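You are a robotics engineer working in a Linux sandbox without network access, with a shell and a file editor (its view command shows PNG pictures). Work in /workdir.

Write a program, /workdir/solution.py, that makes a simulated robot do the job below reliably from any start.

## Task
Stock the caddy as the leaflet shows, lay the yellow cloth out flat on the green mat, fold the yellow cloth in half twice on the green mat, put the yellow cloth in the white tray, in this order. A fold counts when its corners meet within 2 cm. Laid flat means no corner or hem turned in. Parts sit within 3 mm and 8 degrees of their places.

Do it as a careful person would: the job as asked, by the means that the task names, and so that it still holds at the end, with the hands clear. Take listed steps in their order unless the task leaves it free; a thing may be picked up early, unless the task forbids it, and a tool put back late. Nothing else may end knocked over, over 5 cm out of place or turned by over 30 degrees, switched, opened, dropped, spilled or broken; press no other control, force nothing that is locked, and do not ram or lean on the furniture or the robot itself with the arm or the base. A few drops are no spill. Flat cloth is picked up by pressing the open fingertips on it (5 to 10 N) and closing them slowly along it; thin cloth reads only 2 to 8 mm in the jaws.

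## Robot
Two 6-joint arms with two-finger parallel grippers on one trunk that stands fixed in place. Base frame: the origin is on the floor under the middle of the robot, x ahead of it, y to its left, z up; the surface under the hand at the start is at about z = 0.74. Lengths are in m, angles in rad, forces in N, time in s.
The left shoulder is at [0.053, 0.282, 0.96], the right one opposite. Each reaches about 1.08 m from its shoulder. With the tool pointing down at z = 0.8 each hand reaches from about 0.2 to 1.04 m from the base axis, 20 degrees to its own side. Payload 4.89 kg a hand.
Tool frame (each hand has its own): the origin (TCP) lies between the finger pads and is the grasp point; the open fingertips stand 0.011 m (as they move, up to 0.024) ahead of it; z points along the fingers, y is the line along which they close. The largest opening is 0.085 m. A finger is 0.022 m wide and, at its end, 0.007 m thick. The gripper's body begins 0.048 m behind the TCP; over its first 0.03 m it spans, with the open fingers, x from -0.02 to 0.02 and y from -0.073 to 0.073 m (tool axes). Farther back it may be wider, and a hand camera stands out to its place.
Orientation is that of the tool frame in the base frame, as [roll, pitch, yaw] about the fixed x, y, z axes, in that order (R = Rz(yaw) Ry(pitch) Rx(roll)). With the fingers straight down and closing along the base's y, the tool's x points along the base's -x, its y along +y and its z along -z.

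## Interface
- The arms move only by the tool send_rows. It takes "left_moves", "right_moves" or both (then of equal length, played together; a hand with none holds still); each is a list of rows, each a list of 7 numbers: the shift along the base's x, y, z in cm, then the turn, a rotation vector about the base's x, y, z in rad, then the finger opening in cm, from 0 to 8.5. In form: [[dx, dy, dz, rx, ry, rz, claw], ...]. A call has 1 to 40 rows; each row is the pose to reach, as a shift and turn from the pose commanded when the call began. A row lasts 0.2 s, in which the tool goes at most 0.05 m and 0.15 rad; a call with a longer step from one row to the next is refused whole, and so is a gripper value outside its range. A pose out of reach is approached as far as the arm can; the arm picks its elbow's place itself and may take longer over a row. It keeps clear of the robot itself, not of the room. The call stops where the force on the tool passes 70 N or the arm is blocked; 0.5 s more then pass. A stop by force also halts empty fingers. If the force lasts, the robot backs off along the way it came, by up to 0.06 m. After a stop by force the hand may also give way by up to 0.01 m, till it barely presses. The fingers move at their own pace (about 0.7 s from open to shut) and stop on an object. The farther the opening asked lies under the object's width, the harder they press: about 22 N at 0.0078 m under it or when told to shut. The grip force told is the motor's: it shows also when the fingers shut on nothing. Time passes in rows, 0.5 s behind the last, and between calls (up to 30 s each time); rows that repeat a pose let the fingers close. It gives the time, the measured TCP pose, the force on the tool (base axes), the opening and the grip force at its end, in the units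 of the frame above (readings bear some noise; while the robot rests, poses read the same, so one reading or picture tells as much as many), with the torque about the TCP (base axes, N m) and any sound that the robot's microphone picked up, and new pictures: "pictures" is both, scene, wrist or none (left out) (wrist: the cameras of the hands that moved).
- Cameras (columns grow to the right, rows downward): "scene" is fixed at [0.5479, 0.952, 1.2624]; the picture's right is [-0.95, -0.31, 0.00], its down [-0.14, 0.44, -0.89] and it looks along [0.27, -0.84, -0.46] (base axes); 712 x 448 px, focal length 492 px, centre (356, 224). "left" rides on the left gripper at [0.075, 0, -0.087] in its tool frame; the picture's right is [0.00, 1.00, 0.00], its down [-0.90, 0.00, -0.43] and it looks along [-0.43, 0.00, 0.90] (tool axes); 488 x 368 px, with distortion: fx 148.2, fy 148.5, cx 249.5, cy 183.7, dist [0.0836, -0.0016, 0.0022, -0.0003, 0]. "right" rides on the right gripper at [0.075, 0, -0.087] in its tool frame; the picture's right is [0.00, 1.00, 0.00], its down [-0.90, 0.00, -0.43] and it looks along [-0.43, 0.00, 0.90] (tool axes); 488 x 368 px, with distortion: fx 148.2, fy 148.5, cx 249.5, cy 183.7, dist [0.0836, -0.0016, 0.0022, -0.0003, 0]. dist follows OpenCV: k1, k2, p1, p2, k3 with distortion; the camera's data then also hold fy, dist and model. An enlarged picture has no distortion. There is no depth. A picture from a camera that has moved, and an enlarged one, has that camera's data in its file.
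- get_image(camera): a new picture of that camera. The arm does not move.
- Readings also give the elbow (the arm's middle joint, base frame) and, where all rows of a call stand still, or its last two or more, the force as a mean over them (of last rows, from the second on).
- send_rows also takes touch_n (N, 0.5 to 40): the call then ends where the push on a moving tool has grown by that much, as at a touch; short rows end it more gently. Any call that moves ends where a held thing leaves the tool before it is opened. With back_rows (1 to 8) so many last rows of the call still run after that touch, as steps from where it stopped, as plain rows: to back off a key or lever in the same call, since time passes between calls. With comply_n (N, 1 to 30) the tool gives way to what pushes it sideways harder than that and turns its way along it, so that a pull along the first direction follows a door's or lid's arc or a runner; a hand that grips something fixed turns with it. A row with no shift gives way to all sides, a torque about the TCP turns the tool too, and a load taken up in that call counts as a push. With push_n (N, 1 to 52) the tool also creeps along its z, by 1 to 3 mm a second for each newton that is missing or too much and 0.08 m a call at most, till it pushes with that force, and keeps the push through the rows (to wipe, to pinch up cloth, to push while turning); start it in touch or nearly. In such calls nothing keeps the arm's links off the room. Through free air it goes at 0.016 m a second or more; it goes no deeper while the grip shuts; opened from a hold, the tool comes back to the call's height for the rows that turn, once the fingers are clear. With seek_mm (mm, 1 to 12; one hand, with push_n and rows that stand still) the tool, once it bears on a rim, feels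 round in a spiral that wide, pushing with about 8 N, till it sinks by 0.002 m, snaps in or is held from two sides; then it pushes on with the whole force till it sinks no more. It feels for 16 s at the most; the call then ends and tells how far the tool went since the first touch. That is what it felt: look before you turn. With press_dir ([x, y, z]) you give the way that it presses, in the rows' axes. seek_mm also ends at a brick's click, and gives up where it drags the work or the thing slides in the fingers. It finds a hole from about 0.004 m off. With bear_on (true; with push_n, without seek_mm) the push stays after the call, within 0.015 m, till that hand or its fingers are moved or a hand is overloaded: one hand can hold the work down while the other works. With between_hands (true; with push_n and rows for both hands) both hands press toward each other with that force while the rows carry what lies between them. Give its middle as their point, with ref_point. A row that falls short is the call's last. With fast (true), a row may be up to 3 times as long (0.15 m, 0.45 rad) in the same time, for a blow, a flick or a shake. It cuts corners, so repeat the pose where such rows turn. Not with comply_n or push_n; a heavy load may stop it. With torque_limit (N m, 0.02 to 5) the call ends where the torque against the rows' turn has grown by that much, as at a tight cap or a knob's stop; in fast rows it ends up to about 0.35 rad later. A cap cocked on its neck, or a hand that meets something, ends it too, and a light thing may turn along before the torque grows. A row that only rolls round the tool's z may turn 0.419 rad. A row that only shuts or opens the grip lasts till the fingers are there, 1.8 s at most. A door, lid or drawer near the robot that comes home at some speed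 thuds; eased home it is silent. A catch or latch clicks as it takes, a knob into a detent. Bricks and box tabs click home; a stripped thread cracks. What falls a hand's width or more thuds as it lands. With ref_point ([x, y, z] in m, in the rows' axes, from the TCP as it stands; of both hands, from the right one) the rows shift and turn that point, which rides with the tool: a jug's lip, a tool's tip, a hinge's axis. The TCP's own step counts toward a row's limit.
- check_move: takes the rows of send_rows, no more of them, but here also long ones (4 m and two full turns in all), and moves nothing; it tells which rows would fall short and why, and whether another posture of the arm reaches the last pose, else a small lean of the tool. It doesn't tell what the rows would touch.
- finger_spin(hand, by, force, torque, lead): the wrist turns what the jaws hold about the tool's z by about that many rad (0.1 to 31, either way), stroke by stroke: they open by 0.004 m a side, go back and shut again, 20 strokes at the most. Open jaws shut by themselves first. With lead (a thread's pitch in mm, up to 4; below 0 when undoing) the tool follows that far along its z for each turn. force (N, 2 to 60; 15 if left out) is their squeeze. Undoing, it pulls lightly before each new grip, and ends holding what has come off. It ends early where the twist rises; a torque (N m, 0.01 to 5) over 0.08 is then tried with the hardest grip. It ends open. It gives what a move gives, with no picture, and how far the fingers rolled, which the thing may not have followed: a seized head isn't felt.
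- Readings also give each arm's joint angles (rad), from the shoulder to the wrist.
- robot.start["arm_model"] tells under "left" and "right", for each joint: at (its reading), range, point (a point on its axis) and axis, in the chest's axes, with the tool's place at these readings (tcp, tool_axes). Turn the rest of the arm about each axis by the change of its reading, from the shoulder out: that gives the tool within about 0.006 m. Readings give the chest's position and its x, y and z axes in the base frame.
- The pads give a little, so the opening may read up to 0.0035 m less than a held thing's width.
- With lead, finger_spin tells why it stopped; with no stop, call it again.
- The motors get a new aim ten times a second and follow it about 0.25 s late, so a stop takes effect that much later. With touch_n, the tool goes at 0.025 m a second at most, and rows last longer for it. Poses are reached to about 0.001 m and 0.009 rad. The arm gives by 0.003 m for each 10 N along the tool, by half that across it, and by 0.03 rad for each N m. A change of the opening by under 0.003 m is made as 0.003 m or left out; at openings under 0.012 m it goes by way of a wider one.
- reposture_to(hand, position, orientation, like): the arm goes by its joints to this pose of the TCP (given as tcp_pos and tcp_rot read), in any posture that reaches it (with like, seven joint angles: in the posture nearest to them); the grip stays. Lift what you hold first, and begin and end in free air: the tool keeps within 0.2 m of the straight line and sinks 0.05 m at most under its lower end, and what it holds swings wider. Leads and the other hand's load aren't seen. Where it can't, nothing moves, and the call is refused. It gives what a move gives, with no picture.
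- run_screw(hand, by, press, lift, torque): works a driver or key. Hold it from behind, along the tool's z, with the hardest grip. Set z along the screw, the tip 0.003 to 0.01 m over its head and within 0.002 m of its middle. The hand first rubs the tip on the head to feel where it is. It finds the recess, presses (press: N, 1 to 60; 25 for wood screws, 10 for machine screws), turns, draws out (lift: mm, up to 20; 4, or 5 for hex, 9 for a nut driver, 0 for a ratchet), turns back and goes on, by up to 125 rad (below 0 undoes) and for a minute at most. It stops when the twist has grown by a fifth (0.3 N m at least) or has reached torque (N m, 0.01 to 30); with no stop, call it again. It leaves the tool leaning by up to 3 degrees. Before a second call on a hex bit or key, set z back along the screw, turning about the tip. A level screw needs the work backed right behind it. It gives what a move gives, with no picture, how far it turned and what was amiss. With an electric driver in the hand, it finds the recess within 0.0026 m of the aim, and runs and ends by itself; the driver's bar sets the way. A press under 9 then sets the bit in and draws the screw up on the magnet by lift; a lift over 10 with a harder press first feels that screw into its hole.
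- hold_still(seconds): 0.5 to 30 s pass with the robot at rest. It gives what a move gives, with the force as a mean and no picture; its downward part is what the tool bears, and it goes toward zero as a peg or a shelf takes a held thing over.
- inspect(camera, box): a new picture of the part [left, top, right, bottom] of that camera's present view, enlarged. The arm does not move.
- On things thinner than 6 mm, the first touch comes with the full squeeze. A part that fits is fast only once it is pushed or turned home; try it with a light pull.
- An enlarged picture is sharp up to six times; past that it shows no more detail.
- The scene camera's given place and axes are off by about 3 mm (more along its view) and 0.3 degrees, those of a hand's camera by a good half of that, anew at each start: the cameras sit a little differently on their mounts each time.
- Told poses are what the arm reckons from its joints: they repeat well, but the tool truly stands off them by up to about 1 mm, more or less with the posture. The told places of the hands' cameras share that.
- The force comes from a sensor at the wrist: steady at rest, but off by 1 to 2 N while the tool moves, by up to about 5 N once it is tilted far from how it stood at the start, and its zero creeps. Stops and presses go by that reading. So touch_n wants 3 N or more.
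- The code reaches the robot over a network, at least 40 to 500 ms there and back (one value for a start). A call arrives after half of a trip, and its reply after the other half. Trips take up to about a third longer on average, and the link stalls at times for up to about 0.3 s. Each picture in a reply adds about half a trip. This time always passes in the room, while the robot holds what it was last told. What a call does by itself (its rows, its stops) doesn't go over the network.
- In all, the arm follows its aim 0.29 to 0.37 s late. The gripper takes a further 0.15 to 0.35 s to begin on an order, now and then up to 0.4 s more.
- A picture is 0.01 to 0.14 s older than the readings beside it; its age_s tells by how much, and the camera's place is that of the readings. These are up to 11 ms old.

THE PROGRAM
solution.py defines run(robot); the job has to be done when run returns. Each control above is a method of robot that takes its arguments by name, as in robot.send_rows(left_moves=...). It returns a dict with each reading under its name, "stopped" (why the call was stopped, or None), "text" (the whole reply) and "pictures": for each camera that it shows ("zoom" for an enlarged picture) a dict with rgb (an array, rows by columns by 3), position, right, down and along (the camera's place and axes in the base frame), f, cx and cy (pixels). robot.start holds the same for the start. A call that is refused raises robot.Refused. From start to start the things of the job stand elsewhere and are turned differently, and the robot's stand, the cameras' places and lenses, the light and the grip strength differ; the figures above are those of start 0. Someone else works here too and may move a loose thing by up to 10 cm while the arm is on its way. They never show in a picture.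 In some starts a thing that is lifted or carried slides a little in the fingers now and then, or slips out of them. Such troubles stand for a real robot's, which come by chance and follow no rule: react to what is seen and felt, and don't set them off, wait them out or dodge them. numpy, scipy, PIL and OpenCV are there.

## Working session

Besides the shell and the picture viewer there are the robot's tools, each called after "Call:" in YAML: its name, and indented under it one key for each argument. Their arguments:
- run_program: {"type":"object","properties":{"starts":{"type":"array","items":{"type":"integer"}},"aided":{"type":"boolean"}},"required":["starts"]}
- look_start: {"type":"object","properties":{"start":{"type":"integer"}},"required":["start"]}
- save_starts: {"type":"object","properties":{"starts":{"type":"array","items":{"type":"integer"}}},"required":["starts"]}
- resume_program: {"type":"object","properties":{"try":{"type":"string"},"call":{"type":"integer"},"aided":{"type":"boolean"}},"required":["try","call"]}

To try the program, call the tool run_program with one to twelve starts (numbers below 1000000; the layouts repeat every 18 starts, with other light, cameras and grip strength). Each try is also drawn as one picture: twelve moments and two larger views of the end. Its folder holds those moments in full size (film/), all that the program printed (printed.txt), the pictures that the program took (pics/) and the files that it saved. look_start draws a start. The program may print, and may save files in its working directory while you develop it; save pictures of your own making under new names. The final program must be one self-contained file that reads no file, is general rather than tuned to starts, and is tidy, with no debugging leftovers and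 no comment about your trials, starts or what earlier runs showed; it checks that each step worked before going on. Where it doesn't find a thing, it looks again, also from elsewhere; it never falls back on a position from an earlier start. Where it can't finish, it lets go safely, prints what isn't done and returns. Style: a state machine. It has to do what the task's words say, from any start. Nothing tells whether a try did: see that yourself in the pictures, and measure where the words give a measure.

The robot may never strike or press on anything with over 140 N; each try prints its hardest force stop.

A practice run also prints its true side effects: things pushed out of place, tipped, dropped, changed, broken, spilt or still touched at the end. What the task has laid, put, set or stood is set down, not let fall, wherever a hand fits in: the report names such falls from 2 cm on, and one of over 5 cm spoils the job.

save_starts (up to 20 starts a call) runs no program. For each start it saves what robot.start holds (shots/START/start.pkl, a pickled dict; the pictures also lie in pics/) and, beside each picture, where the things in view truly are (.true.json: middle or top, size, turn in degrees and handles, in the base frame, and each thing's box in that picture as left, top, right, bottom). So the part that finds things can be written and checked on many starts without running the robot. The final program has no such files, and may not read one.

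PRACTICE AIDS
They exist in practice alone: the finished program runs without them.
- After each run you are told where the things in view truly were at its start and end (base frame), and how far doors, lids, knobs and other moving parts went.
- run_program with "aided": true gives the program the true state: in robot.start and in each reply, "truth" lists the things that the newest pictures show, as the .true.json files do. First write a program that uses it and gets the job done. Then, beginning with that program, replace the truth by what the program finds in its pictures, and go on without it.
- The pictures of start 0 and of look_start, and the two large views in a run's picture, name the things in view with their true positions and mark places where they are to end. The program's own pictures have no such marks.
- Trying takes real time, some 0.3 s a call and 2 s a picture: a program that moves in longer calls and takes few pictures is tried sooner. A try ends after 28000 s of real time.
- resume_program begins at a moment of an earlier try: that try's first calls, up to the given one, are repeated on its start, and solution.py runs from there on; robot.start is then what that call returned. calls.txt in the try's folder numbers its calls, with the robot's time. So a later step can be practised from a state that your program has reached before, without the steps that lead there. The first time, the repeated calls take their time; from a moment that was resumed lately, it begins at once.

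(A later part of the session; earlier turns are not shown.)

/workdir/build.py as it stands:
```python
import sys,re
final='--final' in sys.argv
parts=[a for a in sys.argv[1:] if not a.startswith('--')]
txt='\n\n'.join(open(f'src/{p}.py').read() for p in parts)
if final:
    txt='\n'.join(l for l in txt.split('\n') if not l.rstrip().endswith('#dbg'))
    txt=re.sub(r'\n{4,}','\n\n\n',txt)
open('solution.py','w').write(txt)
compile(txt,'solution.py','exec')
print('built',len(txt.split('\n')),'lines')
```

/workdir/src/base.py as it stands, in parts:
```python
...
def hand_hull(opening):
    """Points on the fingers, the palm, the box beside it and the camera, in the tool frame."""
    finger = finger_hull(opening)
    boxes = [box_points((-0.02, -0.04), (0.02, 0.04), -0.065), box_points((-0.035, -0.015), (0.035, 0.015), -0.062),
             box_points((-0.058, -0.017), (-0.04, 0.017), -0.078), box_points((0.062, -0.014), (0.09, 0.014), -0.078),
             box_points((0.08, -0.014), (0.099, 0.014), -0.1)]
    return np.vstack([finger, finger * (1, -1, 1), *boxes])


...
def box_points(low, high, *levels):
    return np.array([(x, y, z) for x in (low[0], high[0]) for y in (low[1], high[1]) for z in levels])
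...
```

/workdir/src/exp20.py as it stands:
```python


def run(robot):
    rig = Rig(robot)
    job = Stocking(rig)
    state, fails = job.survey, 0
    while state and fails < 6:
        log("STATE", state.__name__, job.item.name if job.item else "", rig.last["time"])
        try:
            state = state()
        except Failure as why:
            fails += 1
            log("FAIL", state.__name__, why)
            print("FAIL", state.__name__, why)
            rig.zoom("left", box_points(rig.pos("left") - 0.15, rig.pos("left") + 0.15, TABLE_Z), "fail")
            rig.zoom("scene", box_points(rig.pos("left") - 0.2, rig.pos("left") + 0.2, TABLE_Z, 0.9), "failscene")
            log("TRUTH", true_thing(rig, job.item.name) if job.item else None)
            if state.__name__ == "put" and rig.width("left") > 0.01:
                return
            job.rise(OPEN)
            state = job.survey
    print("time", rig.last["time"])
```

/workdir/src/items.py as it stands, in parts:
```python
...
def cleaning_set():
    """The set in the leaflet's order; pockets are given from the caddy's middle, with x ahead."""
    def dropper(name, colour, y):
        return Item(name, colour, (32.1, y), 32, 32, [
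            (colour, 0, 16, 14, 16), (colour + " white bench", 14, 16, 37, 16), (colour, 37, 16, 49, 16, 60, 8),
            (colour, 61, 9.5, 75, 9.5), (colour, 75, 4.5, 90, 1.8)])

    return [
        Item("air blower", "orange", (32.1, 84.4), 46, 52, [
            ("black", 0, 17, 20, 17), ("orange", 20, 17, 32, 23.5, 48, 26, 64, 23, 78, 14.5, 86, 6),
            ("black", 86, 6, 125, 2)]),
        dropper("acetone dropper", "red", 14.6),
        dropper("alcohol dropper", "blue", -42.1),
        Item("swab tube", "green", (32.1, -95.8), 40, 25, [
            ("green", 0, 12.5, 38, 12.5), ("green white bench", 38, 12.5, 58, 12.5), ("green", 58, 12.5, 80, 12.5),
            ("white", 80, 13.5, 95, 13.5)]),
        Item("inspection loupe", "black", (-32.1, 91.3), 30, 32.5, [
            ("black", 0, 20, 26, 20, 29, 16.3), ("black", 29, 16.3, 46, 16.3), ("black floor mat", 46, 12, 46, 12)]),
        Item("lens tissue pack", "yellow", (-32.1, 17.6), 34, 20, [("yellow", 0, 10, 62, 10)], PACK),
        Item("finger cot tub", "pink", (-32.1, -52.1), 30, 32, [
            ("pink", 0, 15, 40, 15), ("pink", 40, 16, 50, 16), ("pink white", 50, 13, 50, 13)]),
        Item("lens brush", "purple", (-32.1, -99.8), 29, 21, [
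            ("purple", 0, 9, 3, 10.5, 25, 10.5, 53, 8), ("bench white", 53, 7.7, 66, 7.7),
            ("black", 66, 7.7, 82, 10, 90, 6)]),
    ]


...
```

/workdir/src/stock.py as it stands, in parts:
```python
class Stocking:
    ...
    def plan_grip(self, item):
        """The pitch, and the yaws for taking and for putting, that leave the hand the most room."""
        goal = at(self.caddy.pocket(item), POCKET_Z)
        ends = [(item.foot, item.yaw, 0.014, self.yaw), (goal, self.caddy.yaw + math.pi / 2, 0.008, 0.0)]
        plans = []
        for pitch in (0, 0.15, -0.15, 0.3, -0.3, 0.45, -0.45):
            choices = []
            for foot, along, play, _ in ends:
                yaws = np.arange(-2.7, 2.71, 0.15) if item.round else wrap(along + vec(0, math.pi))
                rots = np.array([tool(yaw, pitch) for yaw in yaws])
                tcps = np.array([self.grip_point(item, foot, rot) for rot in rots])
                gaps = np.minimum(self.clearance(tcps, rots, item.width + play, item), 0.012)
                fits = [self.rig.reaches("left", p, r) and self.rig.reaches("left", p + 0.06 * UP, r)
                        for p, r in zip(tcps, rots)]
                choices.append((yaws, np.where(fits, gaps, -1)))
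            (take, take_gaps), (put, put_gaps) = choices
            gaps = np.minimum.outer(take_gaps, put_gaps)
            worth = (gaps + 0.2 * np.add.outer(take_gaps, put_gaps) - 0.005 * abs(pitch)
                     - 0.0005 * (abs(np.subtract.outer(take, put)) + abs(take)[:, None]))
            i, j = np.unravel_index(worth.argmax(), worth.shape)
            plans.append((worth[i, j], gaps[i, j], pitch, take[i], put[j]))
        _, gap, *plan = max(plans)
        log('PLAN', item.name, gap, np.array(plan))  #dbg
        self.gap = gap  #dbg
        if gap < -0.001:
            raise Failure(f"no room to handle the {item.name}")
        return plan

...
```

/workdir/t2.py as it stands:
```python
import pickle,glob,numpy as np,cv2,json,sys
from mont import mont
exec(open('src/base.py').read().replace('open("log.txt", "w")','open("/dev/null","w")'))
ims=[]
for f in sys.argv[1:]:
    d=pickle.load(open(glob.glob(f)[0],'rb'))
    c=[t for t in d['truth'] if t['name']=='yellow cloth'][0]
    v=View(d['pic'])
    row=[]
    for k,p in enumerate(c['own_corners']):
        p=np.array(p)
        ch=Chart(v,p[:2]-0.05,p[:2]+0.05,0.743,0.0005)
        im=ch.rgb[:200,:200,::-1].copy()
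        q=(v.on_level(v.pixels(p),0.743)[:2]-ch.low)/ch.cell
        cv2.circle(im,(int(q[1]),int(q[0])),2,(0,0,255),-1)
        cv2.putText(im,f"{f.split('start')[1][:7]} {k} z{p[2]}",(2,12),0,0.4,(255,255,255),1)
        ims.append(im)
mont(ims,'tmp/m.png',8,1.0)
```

Call:
run_program:
  starts: [0,1,2,3,4,5,6,7,8,9]
  aided: true

```text
start 0: the program ran to its end; ended at 135 s after 96 calls; force stops 0; side effects: none; picture: runs/026_start0/film.png
truly, at the start (base frame, m): air blower middle [0.714, 0.305, 0.802], turned -87.0 degrees; acetone dropper middle [0.736, 0.206, 0.785], turned 82.0 degrees; alcohol dropper middle [0.827, 0.185, 0.785], turned 103.0 degrees; swab tube middle [0.786, 0.275, 0.787], turned 131.0 degrees; inspection loupe middle [0.674, 0.237, 0.763], turned -80.0 degrees; lens tissue pack middle [0.709, 0.521, 0.771], turned 114.0 degrees; finger cot tub middle [0.777, 0.381, 0.765], turned -3.0 degrees; lens brush middle [0.696, 0.436, 0.786], turned -100.0 degrees; yellow cloth middle [0.731, -0.386, 0.759], its own corners [[0.697, -0.3, 0.741], [0.743, -0.351, 0.741], [0.735, -0.356, 0.778], [0.627, -0.472, 0.741]], 29% lying open; green mat top [0.82, -0.02, 0.742], turned -90.0 degrees; white tray top [0.999, -0.338, 0.744], turned -70.0 degrees; white tray middle [0.999, -0.338, 0.752], turned -70.0 degrees; cleaning caddy middle [0.89, 0.34, 0.754], turned -90.0 degrees
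truly, at the end (base frame, m): air blower middle [0.714, 0.305, 0.802], turned -87.0 degrees; acetone dropper middle [0.736, 0.206, 0.785], turned 82.0 degrees; alcohol dropper middle [0.827, 0.185, 0.785], turned 103.0 degrees; swab tube middle [0.786, 0.275, 0.787], turned 131.0 degrees; inspection loupe middle [0.674, 0.237, 0.763], turned -80.0 degrees; lens tissue pack middle [0.709, 0.521, 0.771], turned 114.0 degrees; finger cot tub middle [0.777, 0.381, 0.765], turned -3.0 degrees; lens brush middle [0.696, 0.436, 0.786], turned -100.0 degrees; yellow cloth middle [0.731, -0.386, 0.759], its own corners [[0.697, -0.3, 0.741], [0.743, -0.351, 0.741], [0.735, -0.356, 0.778], [0.627, -0.472, 0.741]], 29% lying open; green mat top [0.82, -0.02, 0.742], turned -90.0 degrees; white tray top [0.999, -0.338, 0.744], turned -70.0 degrees; cleaning caddy middle [0.89, 0.34, 0.754], turned -90.0 degrees; leaflet middle [1.128, 0.355, 0.873], turned -88.0 degrees; white tray middle [0.999, -0.338, 0.752], turned -70.0 degrees
truly, parts that move: brown mailer right inner wall turns from 90 (shut) to 0 (open) degrees: -0 at the start, -0 to -0 on the way, -0 at the end
FAIL take something is in the way at the air blower
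FAIL take something is in the way at the air blower
FAIL take something is in the way at the air blower
FAIL take something is in the way at the air blower
FAIL take something is in the way at the air blower
FAIL take something is in the way at the air blower
time 134.8

start 1: the program ran to its end; ended at 147 s after 96 calls; force stops 0; side effects: none; picture: runs/026_start1/film.png
truly, at the start (base frame, m): air blower middle [0.829, 0.534, 0.802], turned 78.0 degrees; acetone dropper middle [0.76, 0.582, 0.785], turned 126.0 degrees; alcohol dropper middle [0.748, 0.435, 0.785], turned -114.0 degrees; swab tube middle [0.816, 0.217, 0.787], turned 15.0 degrees; inspection loupe middle [0.782, 0.289, 0.763], turned -80.0 degrees; lens tissue pack middle [0.706, 0.213, 0.771], turned -151.0 degrees; finger cot tub middle [0.784, 0.362, 0.765], turned 28.0 degrees; lens brush middle [0.805, 0.416, 0.786], turned -81.0 degrees; yellow cloth middle [0.774, -0.375, 0.757], its own corners [[0.737, -0.29, 0.75], [0.803, -0.334, 0.741], [0.824, -0.336, 0.752], [0.682, -0.425, 0.741]], 24% lying open; white tray top [1.061, -0.327, 0.744], turned -83.0 degrees
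truly, at the end (base frame, m): air blower middle [0.829, 0.534, 0.802], turned 78.0 degrees; acetone dropper middle [0.76, 0.582, 0.785], turned 126.0 degrees; alcohol dropper middle [0.748, 0.435, 0.785], turned -114.0 degrees; swab tube middle [0.816, 0.217, 0.787], turned 15.0 degrees; inspection loupe middle [0.782, 0.289, 0.763], turned -80.0 degrees; lens tissue pack middle [0.706, 0.213, 0.771], turned -151.0 degrees; finger cot tub middle [0.784, 0.362, 0.765], turned 28.0 degrees; lens brush middle [0.805, 0.416, 0.786], turned -81.0 degrees; yellow cloth middle [0.774, -0.375, 0.757], its own corners [[0.737, -0.29, 0.75], [0.803, -0.334, 0.741], [0.824, -0.336, 0.752], [0.682, -0.425, 0.741]], 24% lying open; white tray top [1.061, -0.327, 0.744], turned -83.0 degrees; cleaning caddy middle [0.94, 0.34, 0.754], turned -90.0 degrees; filter case middle [0.805, 0.765, 0.748], turned -96.0 degrees; brown mailer right inner wall middle [0.793, 0.869, 0.741], turned to -0.0 degrees (shut 90.0, open 0.0); leaflet middle [1.181, 0.361, 0.873], turned -85.0 degrees; brown mailer right wall top middle [0.793, 0.9, 0.741], turned to -0.0 degrees (shut 90.0, open 0.0); brown mailer right outer wall middle [0.793, 0.932, 0.741], turned to -0.0 degrees (shut 90.0, open 0.0)
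truly, parts that move: brown mailer right inner wall turns from 90 (shut) to 0 (open) degrees: -0 at the start, -0 to -0 on the way, -0 at the end; brown mailer right wall top turns from 90 (shut) to 0 (open) degrees: -0 at the start, -0 to -0 on the way, -0 at the end; brown mailer right back ear turns from 90 (shut) to 0 (open) degrees: 0 at the start, 0 to 0 on the way, 0 at the end; brown mailer right outer wall turns from 90 (shut) to 0 (open) degrees: -0 at the start, -0 to -0 on the way, -0 at the end
FAIL take something is in the way at the air blower
FAIL take something is in the way at the air blower
FAIL take something is in the way at the air blower
FAIL take something is in the way at the air blower
FAIL take something is in the way at the air blower
FAIL take something is in the way at the air blower
time 146.8

start 2: the program ran to its end; ended at 176 s after 96 calls; force stops 0; side effects: none; picture: runs/026_start2/film.png
truly, at the start (base frame, m): air blower middle [0.675, 0.298, 0.802], turned 11.0 degrees; acetone dropper middle [0.912, 0.545, 0.785], turned -122.0 degrees; alcohol dropper middle [0.726, 0.484, 0.785], turned 168.0 degrees; swab tube middle [0.782, 0.422, 0.787], turned -135.0 degrees; inspection loupe middle [0.601, 0.021, 0.763], turned 76.0 degrees; lens tissue pack middle [0.716, 0.566, 0.771], turned 134.0 degrees; finger cot tub middle [0.784, 0.277, 0.765], turned -65.0 degrees; lens brush middle [0.658, 0.426, 0.786], turned -96.0 degrees; yellow cloth middle [0.73, -0.333, 0.757], its own corners [[0.696, -0.244, 0.741], [0.782, -0.28, 0.742], [0.783, -0.289, 0.746], [0.622, -0.39, 0.741]], 26% lying open; green mat top [0.82, -0.02, 0.742], turned -90.0 degrees; white tray top [1.053, -0.322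, 0.744], turned -55.0 degrees; cleaning caddy middle [0.89, 0.34, 0.754], turned -90.0 degrees
truly, at the end (base frame, m): air blower middle [0.675, 0.298, 0.802], turned 11.0 degrees; acetone dropper middle [0.912, 0.545, 0.785], turned -122.0 degrees; alcohol dropper middle [0.726, 0.484, 0.785], turned 168.0 degrees; swab tube middle [0.782, 0.422, 0.787], turned -135.0 degrees; inspection loupe middle [0.601, 0.021, 0.763], turned 76.0 degrees; lens tissue pack middle [0.716, 0.566, 0.771], turned 134.0 degrees; finger cot tub middle [0.784, 0.277, 0.765], turned -65.0 degrees; lens brush middle [0.658, 0.426, 0.786], turned -96.0 degrees; yellow cloth middle [0.73, -0.333, 0.757], its own corners [[0.696, -0.244, 0.741], [0.782, -0.28, 0.742], [0.783, -0.289, 0.746], [0.622, -0.39, 0.741]], 26% lying open; green mat top [0.82, -0.02, 0.742], turned -90.0 degrees; white tray top [1.053, -0.322, 0.744], turned -55.0 degrees; cleaning caddy middle [0.89, 0.34, 0.754], turned -90.0 degrees
truly, parts that move: brown mailer right inner wall turns from 90 (shut) to 0 (open) degrees: -0 at the start, -0 to -0 on the way, -0 at the end
FAIL take something is in the way at the air blower
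FAIL take something is in the way at the air blower
FAIL take something is in the way at the air blower
FAIL take something is in the way at the air blower
FAIL take something is in the way at the air blower
FAIL take something is in the way at the air blower
time 175.7

start 3: the program ran to its end; ended at 146 s after 96 calls; force stops 0; side effects: none; picture: runs/026_start3/film.png
truly, at the start (base frame, m): air blower middle [0.745, 0.204, 0.802], turned 85.0 degrees; acetone dropper middle [0.623, 0.156, 0.785], turned 19.0 degrees; alcohol dropper middle [0.877, 0.483, 0.785], turned -155.0 degrees; swab tube middle [0.637, 0.403, 0.787], turned 43.0 degrees; inspection loupe middle [0.798, 0.128, 0.764], turned 34.0 degrees; lens tissue pack middle [0.653, 0.484, 0.771], turned -76.0 degrees; finger cot tub middle [0.77, 0.273, 0.765], turned 15.0 degrees; lens brush middle [0.636, 0.274, 0.786], turned -95.0 degrees; yellow cloth middle [0.739, -0.445, 0.758], its own corners [[0.695, -0.36, 0.744], [0.763, -0.383, 0.742], [0.787, -0.411, 0.759], [0.634, -0.516, 0.741]], 30% lying open; green mat top [0.82, -0.07, 0.742], turned -90.0 degrees; white tray top [1.005, -0.379, 0.744], turned -88.0 degrees
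truly, at the end (base frame, m): air blower middle [0.745, 0.204, 0.802], turned 85.0 degrees; acetone dropper middle [0.623, 0.156, 0.785], turned 19.0 degrees; alcohol dropper middle [0.877, 0.483, 0.785], turned -155.0 degrees; swab tube middle [0.637, 0.403, 0.787], turned 43.0 degrees; inspection loupe middle [0.798, 0.128, 0.764], turned 34.0 degrees; lens tissue pack middle [0.653, 0.484, 0.771], turned -76.0 degrees; finger cot tub middle [0.77, 0.273, 0.765], turned 15.0 degrees; lens brush middle [0.636, 0.274, 0.786], turned -95.0 degrees; yellow cloth middle [0.739, -0.445, 0.758], its own corners [[0.695, -0.36, 0.744], [0.763, -0.383, 0.742], [0.787, -0.411, 0.759], [0.634, -0.516, 0.741]], 30% lying open; green mat top [0.82, -0.07, 0.742], turned -90.0 degrees; white tray top [1.005, -0.379, 0.744], turned -88.0 degrees; cleaning caddy middle [0.89, 0.29, 0.754], turned -90.0 degrees; leaflet middle [1.163, 0.256, 0.873], turned -88.0 degrees
truly, parts that move: brown mailer right inner wall turns from 90 (shut) to 0 (open) degrees: -0 at the start, -0 to -0 on the way, -0 at the end; brown mailer right wall top turns from 90 (shut) to 0 (open) degrees: -0 at the start, -0 to -0 on the way, -0 at the end
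FAIL take something is in the way at the air blower
FAIL take something is in the way at the air blower
FAIL take something is in the way at the air blower
FAIL take something is in the way at the air blower
FAIL take something is in the way at the air blower
FAIL take something is in the way at the air blower
time 146.1

start 4: the program ran to its end; ended at 137 s after 96 calls; force stops 0; side effects: none; picture: runs/026_start4/film.png
truly, at the start (base frame, m): air blower middle [0.719, 0.278, 0.802], turned -97.0 degrees; acetone dropper middle [0.621, 0.379, 0.785], turned -100.0 degrees; alcohol dropper middle [0.65, 0.483, 0.785], turned 34.0 degrees; swab tube middle [0.785, 0.213, 0.787], turned 52.0 degrees; inspection loupe middle [0.705, 0.195, 0.763], turned -122.0 degrees; lens tissue pack middle [0.751, 0.44, 0.771], turned -11.0 degrees; finger cot tub middle [0.765, 0.13, 0.765], turned -42.0 degrees; lens brush middle [0.629, 0.302, 0.786], turned -92.0 degrees; yellow cloth middle [0.708, -0.403, 0.758], its own corners [[0.668, -0.313, 0.741], [0.75, -0.349, 0.743], [0.763, -0.375, 0.75], [0.599, -0.436, 0.741]], 27% lying open; green mat top [0.82, -0.07, 0.742], turned -90.0 degrees; white tray top [1.015, -0.374, 0.744], turned -79.0 degrees
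truly, at the end (base frame, m): air blower middle [0.719, 0.278, 0.802], turned -97.0 degrees; acetone dropper middle [0.621, 0.379, 0.785], turned -100.0 degrees; alcohol dropper middle [0.65, 0.483, 0.785], turned 34.0 degrees; swab tube middle [0.785, 0.213, 0.787], turned 52.0 degrees; inspection loupe middle [0.705, 0.195, 0.763], turned -122.0 degrees; lens tissue pack middle [0.751, 0.44, 0.771], turned -11.0 degrees; finger cot tub middle [0.765, 0.13, 0.765], turned -42.0 degrees; lens brush middle [0.629, 0.302, 0.786], turned -92.0 degrees; yellow cloth middle [0.708, -0.403, 0.758], its own corners [[0.668, -0.313, 0.741], [0.75, -0.349, 0.743], [0.763, -0.375, 0.75], [0.599, -0.436, 0.741]], 27% lying open; green mat top [0.82, -0.07, 0.742], turned -90.0 degrees; white tray top [1.015, -0.374, 0.744], turned -79.0 degrees; cleaning caddy middle [0.89, 0.29, 0.754], turned -90.0 degrees
truly, parts that move: brown mailer right inner wall turns from 90 (shut) to 0 (open) degrees: -0 at the start, -0 to -0 on the way, -0 at the end; brown mailer right wall top turns from 90 (shut) to 0 (open) degrees: -0 at the start, -0 to -0 on the way, -0 at the end
FAIL take something is in the way at the air blower
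FAIL take something is in the way at the air blower
FAIL take something is in the way at the air blower
FAIL take something is in the way at the air blower
FAIL take something is in the way at the air blower
FAIL take something is in the way at the air blower
time 136.6

start 5: the program ran to its end; ended at 143 s after 96 calls; force stops 0; side effects: none; picture: runs/026_start5/film.png
truly, at the start (base frame, m): air blower middle [0.781, 0.209, 0.802], turned -16.0 degrees; acetone dropper middle [0.707, 0.46, 0.785], turned -130.0 degrees; alcohol dropper middle [0.695, 0.191, 0.785], turned 140.0 degrees; swab tube middle [0.823, 0.289, 0.787], turned 0.0 degrees; inspection loupe middle [0.771, 0.308, 0.763], turned -100.0 degrees; lens tissue pack middle [0.785, 0.409, 0.771], turned 47.0 degrees; finger cot tub middle [0.786, 0.14, 0.765], turned -67.0 degrees; lens brush middle [0.689, 0.284, 0.786], turned -109.0 degrees; yellow cloth middle [0.771, -0.395, 0.758], its own corners [[0.725, -0.301, 0.741], [0.796, -0.323, 0.744], [0.807, -0.346, 0.767], [0.696, -0.52, 0.741]], 31% lying open; green mat top [0.87, -0.07, 0.742], turned -90.0 degrees; white tray top [1.092, -0.367, 0.744], turned -68.0 degrees
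truly, at the end (base frame, m): air blower middle [0.781, 0.209, 0.802], turned -16.0 degrees; acetone dropper middle [0.707, 0.46, 0.785], turned -130.0 degrees; alcohol dropper middle [0.695, 0.191, 0.785], turned 140.0 degrees; swab tube middle [0.823, 0.289, 0.787], turned 0.0 degrees; inspection loupe middle [0.771, 0.308, 0.763], turned -100.0 degrees; lens tissue pack middle [0.785, 0.409, 0.771], turned 47.0 degrees; finger cot tub middle [0.786, 0.14, 0.765], turned -67.0 degrees; lens brush middle [0.689, 0.284, 0.786], turned -109.0 degrees; yellow cloth middle [0.771, -0.395, 0.758], its own corners [[0.725, -0.301, 0.741], [0.796, -0.323, 0.744], [0.807, -0.346, 0.767], [0.696, -0.52, 0.741]], 31% lying open; green mat top [0.87, -0.07, 0.742], turned -90.0 degrees; white tray top [1.092, -0.367, 0.744], turned -68.0 degrees; cleaning caddy middle [0.94, 0.29, 0.754], turned -90.0 degrees; leaflet middle [1.19, 0.207, 0.873], turned -93.0 degrees
truly, parts that move: brown mailer right inner wall turns from 90 (shut) to 0 (open) degrees: -0 at the start, -0 to -0 on the way, -0 at the end; brown mailer right wall top turns from 90 (shut) to 0 (open) degrees: -0 at the start, -0 to -0 on the way, -0 at the end
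FAIL take something is in the way at the air blower
FAIL take something is in the way at the air blower
FAIL take something is in the way at the air blower
FAIL take something is in the way at the air blower
FAIL take something is in the way at the air blower
FAIL take something is in the way at the air blower
time 142.8

start 6: the program ran to its end; ended at 176 s after 96 calls; force stops 0; side effects: none; picture: runs/026_start6/film.png
truly, at the start (base frame, m): air blower middle [0.932, 0.526, 0.802], turned -87.0 degrees; acetone dropper middle [0.836, 0.424, 0.785], turned 69.0 degrees; alcohol dropper middle [0.761, 0.556, 0.785], turned -146.0 degrees; swab tube middle [0.687, 0.313, 0.787], turned -136.0 degrees; inspection loupe middle [0.747, 0.28, 0.763], turned 89.0 degrees; lens tissue pack middle [0.83, 0.284, 0.771], turned -103.0 degrees; finger cot tub middle [0.745, 0.198, 0.765], turned -87.0 degrees; lens brush middle [0.691, 0.266, 0.786], turned -101.0 degrees; yellow cloth middle [0.766, -0.376, 0.757], its own corners [[0.73, -0.285, 0.746], [0.806, -0.333, 0.743], [0.811, -0.349, 0.77], [0.663, -0.429, 0.741]], 30% lying open; green mat top [0.87, -0.02, 0.742], turned -90.0 degrees; white tray top [1.028, -0.371, 0.744], turned -73.0 degrees; cleaning caddy middle [0.94, 0.34, 0.754], turned -90.0 degrees
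truly, at the end (base frame, m): air blower middle [0.932, 0.526, 0.802], turned -87.0 degrees; acetone dropper middle [0.836, 0.424, 0.785], turned 69.0 degrees; alcohol dropper middle [0.761, 0.556, 0.785], turned -146.0 degrees; swab tube middle [0.687, 0.313, 0.787], turned -136.0 degrees; inspection loupe middle [0.747, 0.28, 0.763], turned 89.0 degrees; lens tissue pack middle [0.83, 0.284, 0.771], turned -103.0 degrees; finger cot tub middle [0.745, 0.198, 0.765], turned -87.0 degrees; lens brush middle [0.691, 0.266, 0.786], turned -101.0 degrees; yellow cloth middle [0.766, -0.376, 0.757], its own corners [[0.73, -0.285, 0.746], [0.806, -0.333, 0.743], [0.811, -0.349, 0.77], [0.663, -0.429, 0.741]], 30% lying open; green mat top [0.87, -0.02, 0.742], turned -90.0 degrees; white tray top [1.028, -0.371, 0.744], turned -73.0 degrees; cleaning caddy middle [0.94, 0.34, 0.754], turned -90.0 degrees; leaflet middle [1.181, 0.358, 0.873], turned -87.0 degrees; filter case middle [0.805, 0.765, 0.748], turned -96.0 degrees; brown mailer right inner wall middle [0.793, 0.869, 0.741], turned to -0.0 degrees (shut 90.0, open 0.0); brown mailer right wall top middle [0.793, 0.9, 0.741], turned to -0.0 degrees (shut 90.0, open 0.0)
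truly, parts that move: brown mailer right inner wall turns from 90 (shut) to 0 (open) degrees: -0 at the start, -0 to -0 on the way, -0 at the end; brown mailer right wall top turns from 90 (shut) to 0 (open) degrees: -0 at the start, -0 to -0 on the way, -0 at the end
FAIL take something is in the way at the air blower
FAIL take something is in the way at the air blower
FAIL take something is in the way at the air blower
FAIL take something is in the way at the air blower
FAIL take something is in the way at the air blower
FAIL take something is in the way at the air blower
time 175.9

start 7: the program ran to its end; ended at 149 s after 96 calls; force stops 0; side effects: none; picture: runs/026_start7/film.png
truly, at the start (base frame, m): air blower middle [0.815, 0.31, 0.802], turned -40.0 degrees; acetone dropper middle [0.798, 0.562, 0.785], turned 101.0 degrees; alcohol dropper middle [0.81, 0.221, 0.785], turned -75.0 degrees; swab tube middle [0.708, 0.237, 0.787], turned 93.0 degrees; inspection loupe middle [0.735, 0.331, 0.763], turned 83.0 degrees; lens tissue pack middle [0.808, 0.402, 0.771], turned 130.0 degrees; finger cot tub middle [0.704, 0.493, 0.765], turned 166.0 degrees; lens brush middle [0.803, 0.462, 0.786], turned -96.0 degrees; yellow cloth middle [0.773, -0.378, 0.759], its own corners [[0.745, -0.283, 0.741], [0.819, -0.326, 0.743], [0.809, -0.346, 0.771], [0.672, -0.433, 0.741]], 25% lying open; green mat top [0.87, -0.02, 0.742], turned -90.0 degrees; white tray top [1.007, -0.346, 0.744], turned -83.0 degrees; cleaning caddy middle [0.94, 0.34, 0.754], turned -90.0 degrees
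truly, at the end (base frame, m): air blower middle [0.815, 0.31, 0.802], turned -40.0 degrees; acetone dropper middle [0.798, 0.562, 0.785], turned 101.0 degrees; alcohol dropper middle [0.81, 0.221, 0.785], turned -75.0 degrees; swab tube middle [0.708, 0.237, 0.787], turned 93.0 degrees; inspection loupe middle [0.735, 0.331, 0.763], turned 83.0 degrees; lens tissue pack middle [0.808, 0.402, 0.771], turned 130.0 degrees; finger cot tub middle [0.704, 0.493, 0.765], turned 166.0 degrees; lens brush middle [0.803, 0.462, 0.786], turned -96.0 degrees; yellow cloth middle [0.773, -0.378, 0.759], its own corners [[0.745, -0.283, 0.741], [0.819, -0.326, 0.743], [0.809, -0.346, 0.771], [0.672, -0.433, 0.741]], 25% lying open; green mat top [0.87, -0.02, 0.742], turned -90.0 degrees; white tray top [1.007, -0.346, 0.744], turned -83.0 degrees; cleaning caddy middle [0.94, 0.34, 0.754], turned -90.0 degrees; leaflet middle [1.18, 0.224, 0.873], turned -88.0 degrees
FAIL take something is in the way at the air blower
FAIL take something is in the way at the air blower
FAIL take something is in the way at the air blower
FAIL take something is in the way at the air blower
FAIL take something is in the way at the air blower
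FAIL take something is in the way at the air blower
time 149.0

start 8: the program ran to its end; ended at 135 s after 96 calls; force stops 0; side effects: none; picture: runs/026_start8/film.png
truly, at the start (base frame, m): air blower middle [0.771, 0.219, 0.802], turned -117.0 degrees; acetone dropper middle [0.771, 0.43, 0.785], turned -159.0 degrees; alcohol dropper middle [0.758, 0.141, 0.785], turned -93.0 degrees; swab tube middle [0.733, 0.493, 0.787], turned -97.0 degrees; inspection loupe middle [0.654, 0.203, 0.763], turned -70.0 degrees; lens tissue pack middle [0.618, 0.311, 0.771], turned 104.0 degrees; finger cot tub middle [0.683, 0.374, 0.765], turned -55.0 degrees; lens brush middle [0.764, 0.288, 0.786], turned -69.0 degrees; yellow cloth middle [0.733, -0.369, 0.759], its own corners [[0.694, -0.279, 0.741], [0.772, -0.318, 0.742], [0.783, -0.343, 0.754], [0.63, -0.43, 0.741]], 28% lying open; green mat top [0.82, -0.07, 0.742], turned -90.0 degrees; white tray top [0.958, -0.396, 0.744], turned -89.0 degrees
truly, at the end (base frame, m): air blower middle [0.771, 0.219, 0.802], turned -117.0 degrees; acetone dropper middle [0.771, 0.43, 0.785], turned -159.0 degrees; alcohol dropper middle [0.758, 0.141, 0.785], turned -93.0 degrees; swab tube middle [0.733, 0.493, 0.787], turned -97.0 degrees; inspection loupe middle [0.654, 0.203, 0.763], turned -70.0 degrees; lens tissue pack middle [0.618, 0.311, 0.771], turned 104.0 degrees; finger cot tub middle [0.683, 0.374, 0.765], turned -55.0 degrees; lens brush middle [0.764, 0.288, 0.786], turned -69.0 degrees; yellow cloth middle [0.733, -0.369, 0.759], its own corners [[0.694, -0.279, 0.741], [0.772, -0.318, 0.742], [0.783, -0.343, 0.754], [0.63, -0.43, 0.741]], 28% lying open; green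 mat top [0.82, -0.07, 0.742], turned -90.0 degrees; white tray top [0.958, -0.396, 0.744], turned -89.0 degrees; cleaning caddy middle [0.89, 0.29, 0.754], turned -90.0 degrees; leaflet middle [1.123, 0.267, 0.873], turned -87.0 degrees
truly, parts that move: brown mailer right inner wall turns from 90 (shut) to 0 (open) degrees: -0 at the start, -0 to -0 on the way, -0 at the end; brown mailer right wall top turns from 90 (shut) to 0 (open) degrees: -0 at the start, -0 to -0 on the way, -0 at the end
FAIL take something is in the way at the air blower
FAIL take something is in the way at the air blower
FAIL take something is in the way at the air blower
FAIL take something is in the way at the air blower
FAIL take something is in the way at the air blower
FAIL take something is in the way at the air blower
time 134.5

start 9: the program ran to its end; ended at 141 s after 96 calls; force stops 0; side effects: none; picture: runs/026_start9/film.png
truly, at the start (base frame, m): air blower middle [0.709, 0.272, 0.802], turned 57.0 degrees; acetone dropper middle [0.805, 0.45, 0.785], turned -109.0 degrees; alcohol dropper middle [0.752, 0.354, 0.785], turned 64.0 degrees; swab tube middle [0.7, 0.594, 0.787], turned 168.0 degrees; inspection loupe middle [0.832, 0.269, 0.763], turned 149.0 degrees; lens tissue pack middle [0.827, 0.598, 0.771], turned 101.0 degrees; finger cot tub middle [0.727, 0.415, 0.765], turned 109.0 degrees; lens brush middle [0.819, 0.521, 0.786], turned -87.0 degrees; yellow cloth middle [0.787, -0.271, 0.758], its own corners [[0.751, -0.176, 0.741], [0.821, -0.203, 0.743], [0.835, -0.226, 0.755], [0.692, -0.365, 0.741]], 26% lying open; green mat top [0.87, 0.03, 0.742], turned -90.0 degrees; white tray top [1.056, -0.307, 0.744],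 turned -88.0 degrees
truly, at the end (base frame, m): air blower middle [0.709, 0.272, 0.802], turned 57.0 degrees; acetone dropper middle [0.805, 0.45, 0.785], turned -109.0 degrees; alcohol dropper middle [0.752, 0.354, 0.785], turned 64.0 degrees; swab tube middle [0.7, 0.594, 0.787], turned 168.0 degrees; inspection loupe middle [0.832, 0.269, 0.763], turned 149.0 degrees; lens tissue pack middle [0.827, 0.598, 0.771], turned 101.0 degrees; finger cot tub middle [0.727, 0.415, 0.765], turned 109.0 degrees; lens brush middle [0.819, 0.521, 0.786], turned -87.0 degrees; yellow cloth middle [0.787, -0.271, 0.758], its own corners [[0.751, -0.176, 0.741], [0.821, -0.203, 0.743], [0.835, -0.226, 0.755], [0.692, -0.365, 0.741]], 26% lying open; green mat top [0.87, 0.03, 0.742], turned -90.0 degrees; white tray top [1.056, -0.307, 0.744], turned -88.0 degrees; cleaning caddy middle [0.94, 0.39, 0.754], turned -90.0 degrees
FAIL take something is in the way at the air blower
FAIL take something is in the way at the air blower
FAIL take something is in the way at the air blower
FAIL take something is in the way at the air blower
FAIL take something is in the way at the air blower
FAIL take something is in the way at the air blower
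time 141.4
```

```bash
cd /workdir && head -60 runs/026_start0/log.txt | cut -c1-260; grep -h -E "CALIB|TOP|PRE|PLAN" runs/026_start*/log.txt | awk 'NR%4==1' | head -40 | cut -c1-200
```

```text
STATE survey  0.0
  #1 t=2.1 l:[0.7207, 0.1196, 1.0198] F[-0.1, 0.2, 0.4] w0.0853 g0.0
  #2 zoom left survey
  #3 t=5.0 l:[0.6988, 0.5205, 1.0206] F[0.2, -0.1, -0.7] w0.0853 g0.1
  #4 zoom left survey
  #5 t=7.3 l:[0.8602, 0.3293, 1.0188] F[0.2, 0.5, -0.1] w0.0853 g0.0
  #6 zoom left survey
FOUND air blower 0.8122 0.8905 (array([ 0.9, -1.9]), None)
FOUND acetone dropper 0.6659 0.8076 (array([ 1.6, -0.5]), None)
FOUND alcohol dropper 0.7202 0.7203 (array([ 1.6, -4.3]), None)
FOUND swab tube 0.337 0.6302 (array([-0. , -2.7]), None)
FOUND lens tissue pack 0.9599 0.9625 (array([ 1.6, -1.2]), 1.0)
FOUND finger cot tub 0.4927 0.802 (array([ 1.8, -2.3]), None)
FOUND lens brush 0.3084 0.4951 (array([ 2.3, -2. ]), None)
FOUND inspection loupe 0.4041 0.7923 (array([ 1.4, -3.4]), None)
  #7 t=10.7 l:[0.8405, 0.3374, 0.9311] F[-0.1, 0.4, 0.8] w0.0853 g0.1
  #8 zoom left calib
  #9 t=14.6 l:[0.8396, 0.3373, 0.9295] F[-0.1, 0.2, -0.4] w0.0853 g0.1
  #10 zoom left calib
  #11 t=20.9 l:[0.8401, 0.3368, 0.9298] F[0.0, 0.2, -0.8] w0.0853 g0.0
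  #12 zoom left calib
CALIB 24 [  1.5693  -0.2434   0.4942   0.8743   3.0639   0.7876 889.0459 340.8143   1.6563] 2.912
STATE locate  20.9
PLAN air blower 0.012 [ 0. -0. -0.]
  #13 t=24.9 l:[0.7853, 0.3024, 0.931] F[0.4, -0.2, -0.6] w0.0853 g0.1
  #14 zoom left top
TOP air blower 0.9179 (array([0.7, 0.8]), None)
STATE take air blower 24.9
PLAN air blower 0.012 [ 0. -0. -0.]
  #15 t=27.0 l:[0.7144, 0.3065, 0.9047] F[-0.2, -0.1, -0.1] w0.0664 g0.2
  #16 t=28.1 l:[0.7147, 0.3055, 0.9046] F[0.2, 0.2, 0.1] w0.0664 g0.2
  #17 zoom left pre
PRE 0.9534 [0.0535 0.2707 0.    ]
  #18 t=32.9 l:[0.7151, 0.3058, 0.8162] F[0.1, 0.6, -0.8] w0.0664 g0.1 stopped in row 3 (left hand): the force on the tool changed by as much as was asked; the commanded pose now lies on the row's line, as far along as th
FAIL take something is in the way at the air blower
  #19 zoom left fail
  #20 zoom scene failscene
TRUTH {'name': 'air blower', 'centre': [0.714, 0.305, 0.802], 'size': [0.052, 0.052, 0.125], 'yaw': -87.0, 'tilt': 0, 'foot_top_z': [0.74, 0.865]}
  #21 t=34.5 l:[0.7148, 0.3059, 0.9303] F[-0.3, 0.2, 0.6] w0.0853 g0.0
STATE survey air blower 34.5
  #22 t=36.4 l:[0.7196, 0.1204, 1.0201] F[-0.5, 0.3, -0.1] w0.0853 g0.0
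  #23 zoom left survey
  #24 t=39.4 l:[0.7003, 0.5198, 1.0211] F[0.7, 0.1, 0.3] w0.0853 g0.0
  #25 zoom left survey
  #26 t=41.6 l:[0.8598, 0.3294, 1.0188] F[-0.5, 0.5, -0.4] w0.0853 g0.1
  #27 zoom left survey
FOUND air blower 0.8043 0.8922 (array([0.6, 0.5]), None)
FOUND acetone dropper 0.6605 0.8033 (array([1.3, 1.8]), None)
FOUND alcohol dropper 0.719 0.6837 (array([ 0.6, -0.9]), None)
FOUND swab tube 0.3309 0.4666 (array([0.1, 0.2]), None)
FOUND lens tissue pack 0.9624 0.9618 (array([1.4, 1.8]), 0.5)
FOUND finger cot tub 0.4884 0.71 (array([1.6, 0.2]), None)
FOUND lens brush 0.3313 0.5396 (array([2.3, 1.1]), None)
FOUND inspection loupe 0.433 0.5143 (array([5.2, 2.2]), None)
STATE locate air blower 41.6
PLAN air blower 0.012 [ 0. -0. -0.]
  #28 t=44.6 l:[0.785, 0.3058, 0.9303] F[0.2, 0.0, 0.7] w0.0853 g0.0
  #29 zoom left top
TOP air blower 0.9147 (array([0.6, 0.8]), None)
STATE take air blower 44.6
CALIB 24 [  1.5693  -0.2434   0.4942   0.8743   3.0639   0.7876 889.0459 340.8143   1.6563] 2.912
PRE 0.9534 [0.0535 0.2707 0.    ]
PRE 0.9547 [-0.15    0.2028  0.    ]
PRE 0.951 [0.1019 0.3173 0.    ]
PRE 0.9535 [-0.0114  0.1556  0.    ]
PRE 0.9541 [-0.0545  0.1181  0.    ]
PRE 0.9531 [0.0416 0.378  0.    ]
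PLAN air blower 0.012 [ 0.15 -0.   -0.  ]
PLAN air blower 0.012 [ 0.15 -0.   -0.  ]
PLAN air blower 0.012 [ 0.15 -0.   -0.  ]
PLAN air blower 0.012 [ 0.15 -0.   -0.  ]
PLAN air blower 0.012 [ 0.15 -0.   -0.  ]
PLAN air blower 0.012 [ 0.15 -0.   -0.  ]
TOP air blower 0.9225 (array([ 1.4, -0.5]), None)
TOP air blower 0.9217 (array([ 1.4, -0.6]), None)
TOP air blower 0.9204 (array([ 1.1, -0.5]), None)
TOP air blower 0.9203 (array([ 1.3, -0.5]), None)
TOP air blower 0.9215 (array([ 1.5, -0.6]), None)
TOP air blower 0.9219 (array([ 1.4, -0.5]), None)
PLAN air blower 0.012 [ 0. -0. -0.]
PLAN air blower 0.012 [ 0. -0. -0.]
PLAN air blower 0.012 [ 0. -0. -0.]
PLAN air blower 0.012 [ 0. -0. -0.]
PLAN air blower 0.012 [ 0. -0. -0.]
PLAN air blower 0.012 [ 0. -0. -0.]
CALIB 24 [ -1.3694   0.055    1.9141  -0.5324  -1.4777  -0.3361 889.0953 291.8181   2.6711] 3.4467
PRE 0.9577 [0.3657 0.2891 0.    ]
PRE 0.9601 [0.1464 0.2542 0.    ]
PRE 0.9588 [0.0304 0.2422 0.    ]
PRE 0.9592 [0.121 0.08  0.   ]
PRE 0.9584 [0.1962 0.0901 0.    ]
PRE 0.958 [0.3408 0.1424 0.    ]
PLAN air blower 0.012 [0.15 0.6  0.6 ]
PLAN air blower 0.0119 [ 0.15 -0.45 -0.45]
PLAN air blower 0.012 [ 0.15 -0.45 -0.45]
PLAN air blower 0.012 [0.15 0.6  0.6 ]
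PLAN air blower 0.012 [ 0.15 -0.45 -0.45]
PLAN air blower 0.012 [ 0.15 -0.45 -0.45]
TOP air blower 0.9329 (array([ 0.4, -0.7]), None)
TOP air blower 0.9317 (array([ 0.5, -0.5]), None)
```

```bash
cd /workdir && python3 - <<'EOF'
import re
p='src/base.py'; s=open(p).read()
s=s.replace("boxes = [box_points((-0.02, -0.04), (0.02, 0.04), -0.065), box_points","boxes = [box_points((-0.02, -0.035), (0.02, 0.035), -0.048), box_points")
open(p,'w').write(s)
p='src/stock.py'; s=open(p).read()
s=s.replace("""        for pitch in (0, 0.15, -0.15, 0.3, -0.3, 0.45, -0.45):
""","""        tall = item.height - item.grip > 0.065      # its top has to pass beside the palm
        for pitch in (0.52, -0.52) if tall else (0, 0.15, -0.15, 0.3, -0.3, 0.45, -0.45):
""")
open(p,'w').write(s)
EOF
cat tmp/t2.py; sed -i 's/fails < 6/fails < 3/' src/exp20.py; python3 build.py base colour items stock exp20; python3 - < tmp/t2.py | tail -30
```

```text
import dev, numpy as np, glob
exec(dev.load('base','colour','items','stock'))
for s in range(18):
    class R: start=dev.start(s)
    g=Rig(R()); T=dev.things(s); S=Stocking(g)
    try:
        for it in S.items: it.foot=at(T[it.name]['centre'],0.74); it.yaw=math.radians(T[it.name]['yaw'])
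    except KeyError as e: print(s,'no',e); continue
    cl=T.get('cleaning caddy'); 
    if cl: S.caddy.middle=vec(*cl['centre'][:2])
    elif 'green mat' in T: S.caddy.middle=vec(*T['green mat']['top'][:2])+(0.07,0.36)
    else: print(s,'no caddy'); continue
    out=[]; t=time.time()
    for it in S.items:
        try: p=S.plan_grip(it); out.append(f"{S.gap*1000:.0f}({p[0]:.2f},{p[1]:.1f},{p[2]:.1f})")
        except Failure: out.append(f'FAIL{S.gap*1000:.0f}')
        it.foot=at(S.caddy.pocket(it),POCKET_Z); it.yaw=math.pi/2; it.stocked=True
    print(s,S.caddy.middle,*out,round(time.time()-t,1))
built 749 lines
0 [0.89 0.34] 12(0.52,-0.0,-0.0) 12(0.00,-0.8,-0.8) 12(0.00,-0.8,-0.8) 12(0.00,-0.9,-0.9) 12(0.00,-0.2,-0.2) 11(0.00,-1.2,-1.6) 12(0.00,-0.0,1.2) 12(0.00,0.1,1.0) 2.0
1 no caddy
2 [0.89 0.34] 12(0.52,0.1,0.3) 12(0.00,-0.8,-0.8) 12(0.00,-0.8,-0.8) 12(0.00,-0.9,-0.9) 12(0.00,-0.2,-0.2) 11(0.00,-0.8,-1.6) 12(0.00,-0.0,1.2) 12(0.00,0.1,1.0) 1.5
3 [0.89 0.29] 12(0.52,-0.0,-0.0) 12(0.00,-0.8,-0.8) 12(0.00,-0.8,-0.8) 12(0.00,-0.9,-0.9) 12(0.00,-0.2,-0.2) 11(0.00,-1.3,-1.6) 12(0.00,-0.0,1.2) 12(0.00,0.1,1.0) 1.4
4 [0.89 0.29] 12(0.52,-0.0,-0.0) 12(0.00,-0.8,-0.8) 12(0.00,-0.8,-0.8) 12(0.00,-0.9,-0.9) 12(0.00,-0.2,-0.2) 11(0.00,-0.2,-1.6) 12(0.00,-0.0,1.2) 12(0.00,0.1,1.0) 1.4
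5 [0.94 0.29] 12(0.52,-0.0,-0.0) 12(0.15,-0.0,0.7) 12(0.15,-0.0,0.7) 12(0.30,0.1,0.7) 12(0.00,-0.2,-0.2) 11(0.00,0.8,1.6) 12(0.00,-0.0,1.2) 12(0.00,0.1,1.0) 1.4
6 [0.94 0.34] 12(0.52,-0.0,-0.0) 12(0.15,-0.0,0.7) 12(0.15,-0.0,0.7) 12(0.15,-0.9,-0.9) 12(0.00,-0.2,-0.2) 11(0.00,1.3,1.6) 12(0.00,-0.0,1.2) 12(0.00,0.1,1.0) 1.5
7 [0.94 0.34] 12(0.52,-0.0,-0.0) 12(0.15,-0.0,0.7) 12(0.15,-0.0,0.7) 12(0.15,-0.9,-0.9) 12(0.00,-0.2,-0.2) 11(0.00,-0.9,-1.6) 12(0.00,-0.0,1.2) 12(0.00,0.1,1.0) 1.5
8 [0.89 0.29] 12(0.52,0.4,0.4) 12(0.00,-0.8,-0.8) 12(0.00,-0.8,-0.8) 12(0.00,-0.9,-0.9) 12(0.00,-0.2,-0.2) 11(0.00,-1.3,-1.6) 12(0.00,-0.0,1.2) 12(0.00,0.1,1.0) 1.6
9 [0.94 0.39] 12(0.52,-0.0,-0.0) 12(0.15,0.1,0.7) 12(0.15,0.3,0.7) 12(0.15,-0.0,0.7) 12(0.00,-0.2,-0.2) 11(0.00,-1.4,-1.6) 12(0.00,-0.0,1.2) 12(0.00,0.1,1.0) 1.7
10 [0.94 0.29] 12(0.52,-0.0,-0.0) 12(0.15,-0.0,0.7) 12(0.15,-0.0,0.7) 12(0.30,0.1,0.7) 12(0.00,-0.2,-0.2) 11(0.00,1.2,1.6) 12(0.00,-0.0,1.2) 12(0.00,0.1,1.0) 1.4
11 [0.89 0.34] 12(0.52,-0.0,-0.0) 12(0.00,-0.8,-0.8) 12(0.00,-0.9,-0.9) 12(0.00,-0.9,-0.9) 12(0.00,-0.2,-0.2) 11(0.00,-0.4,-1.6) 12(0.00,-0.0,1.2) 12(0.00,0.1,1.0) 1.4
12 [0.89 0.34] 12(0.52,-0.0,-0.0) 12(0.00,-0.8,-0.8) 12(0.00,-0.8,-0.8) 12(0.00,-0.9,-0.9) 12(0.00,-0.2,-0.2) 11(0.00,0.4,1.6) 12(0.00,-0.0,1.2) 12(0.00,0.1,1.0) 1.2
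13 [0.94 0.39] 12(0.52,-0.0,-0.0) 12(0.15,-0.0,0.7) 12(0.15,-0.0,0.7) 12(0.15,-0.0,0.7) 12(0.00,-0.2,-0.2) 11(0.00,-0.1,-1.6) 12(0.00,-0.0,1.2) 12(0.00,0.1,1.0) 1.2
14 [0.89 0.29] 12(0.52,-0.0,-0.0) 12(0.00,-0.8,-0.8) 12(0.00,-0.8,-0.8) 12(0.00,-0.9,-0.9) 12(0.00,0.4,0.4) 11(0.00,0.2,1.6) 12(0.00,-0.0,1.2) 12(0.00,0.1,1.0) 1.2
15 [0.89 0.34] 12(0.52,0.6,0.6) 12(0.00,-0.8,-0.8) 12(0.00,-0.8,-0.8) 12(0.00,-0.9,-0.9) 12(0.00,-0.2,-0.2) 11(0.00,-1.1,-1.6) 12(0.00,-0.0,1.2) 12(0.00,0.1,1.0) 1.5
16 [0.94 0.29] 12(0.52,-0.0,-0.0) 12(0.15,-0.0,0.7) 12(0.15,-0.0,0.7) 12(0.30,0.1,0.7) 12(0.00,-0.6,-0.6) 11(0.00,-1.6,-1.6) 12(0.00,-0.0,1.2) 12(0.00,0.1,1.0) 1.5
17 [0.89 0.34] 12(0.52,-0.0,-0.0) 12(0.00,-0.8,-0.8) 12(0.00,-0.8,-0.8) 12(0.00,-0.9,-0.9) 12(0.00,-0.2,-0.2) 11(0.00,0.7,1.6) 12(0.00,-0.0,1.2) 12(0.00,0.1,1.0) 1.2
```

```bash
cd /workdir && sed -i 's/(32.1, 84.4), 46, 52/(32.1, 84.4), 37, 52/' src/items.py && python3 build.py base colour items stock exp20
```

```text
built 749 lines
```

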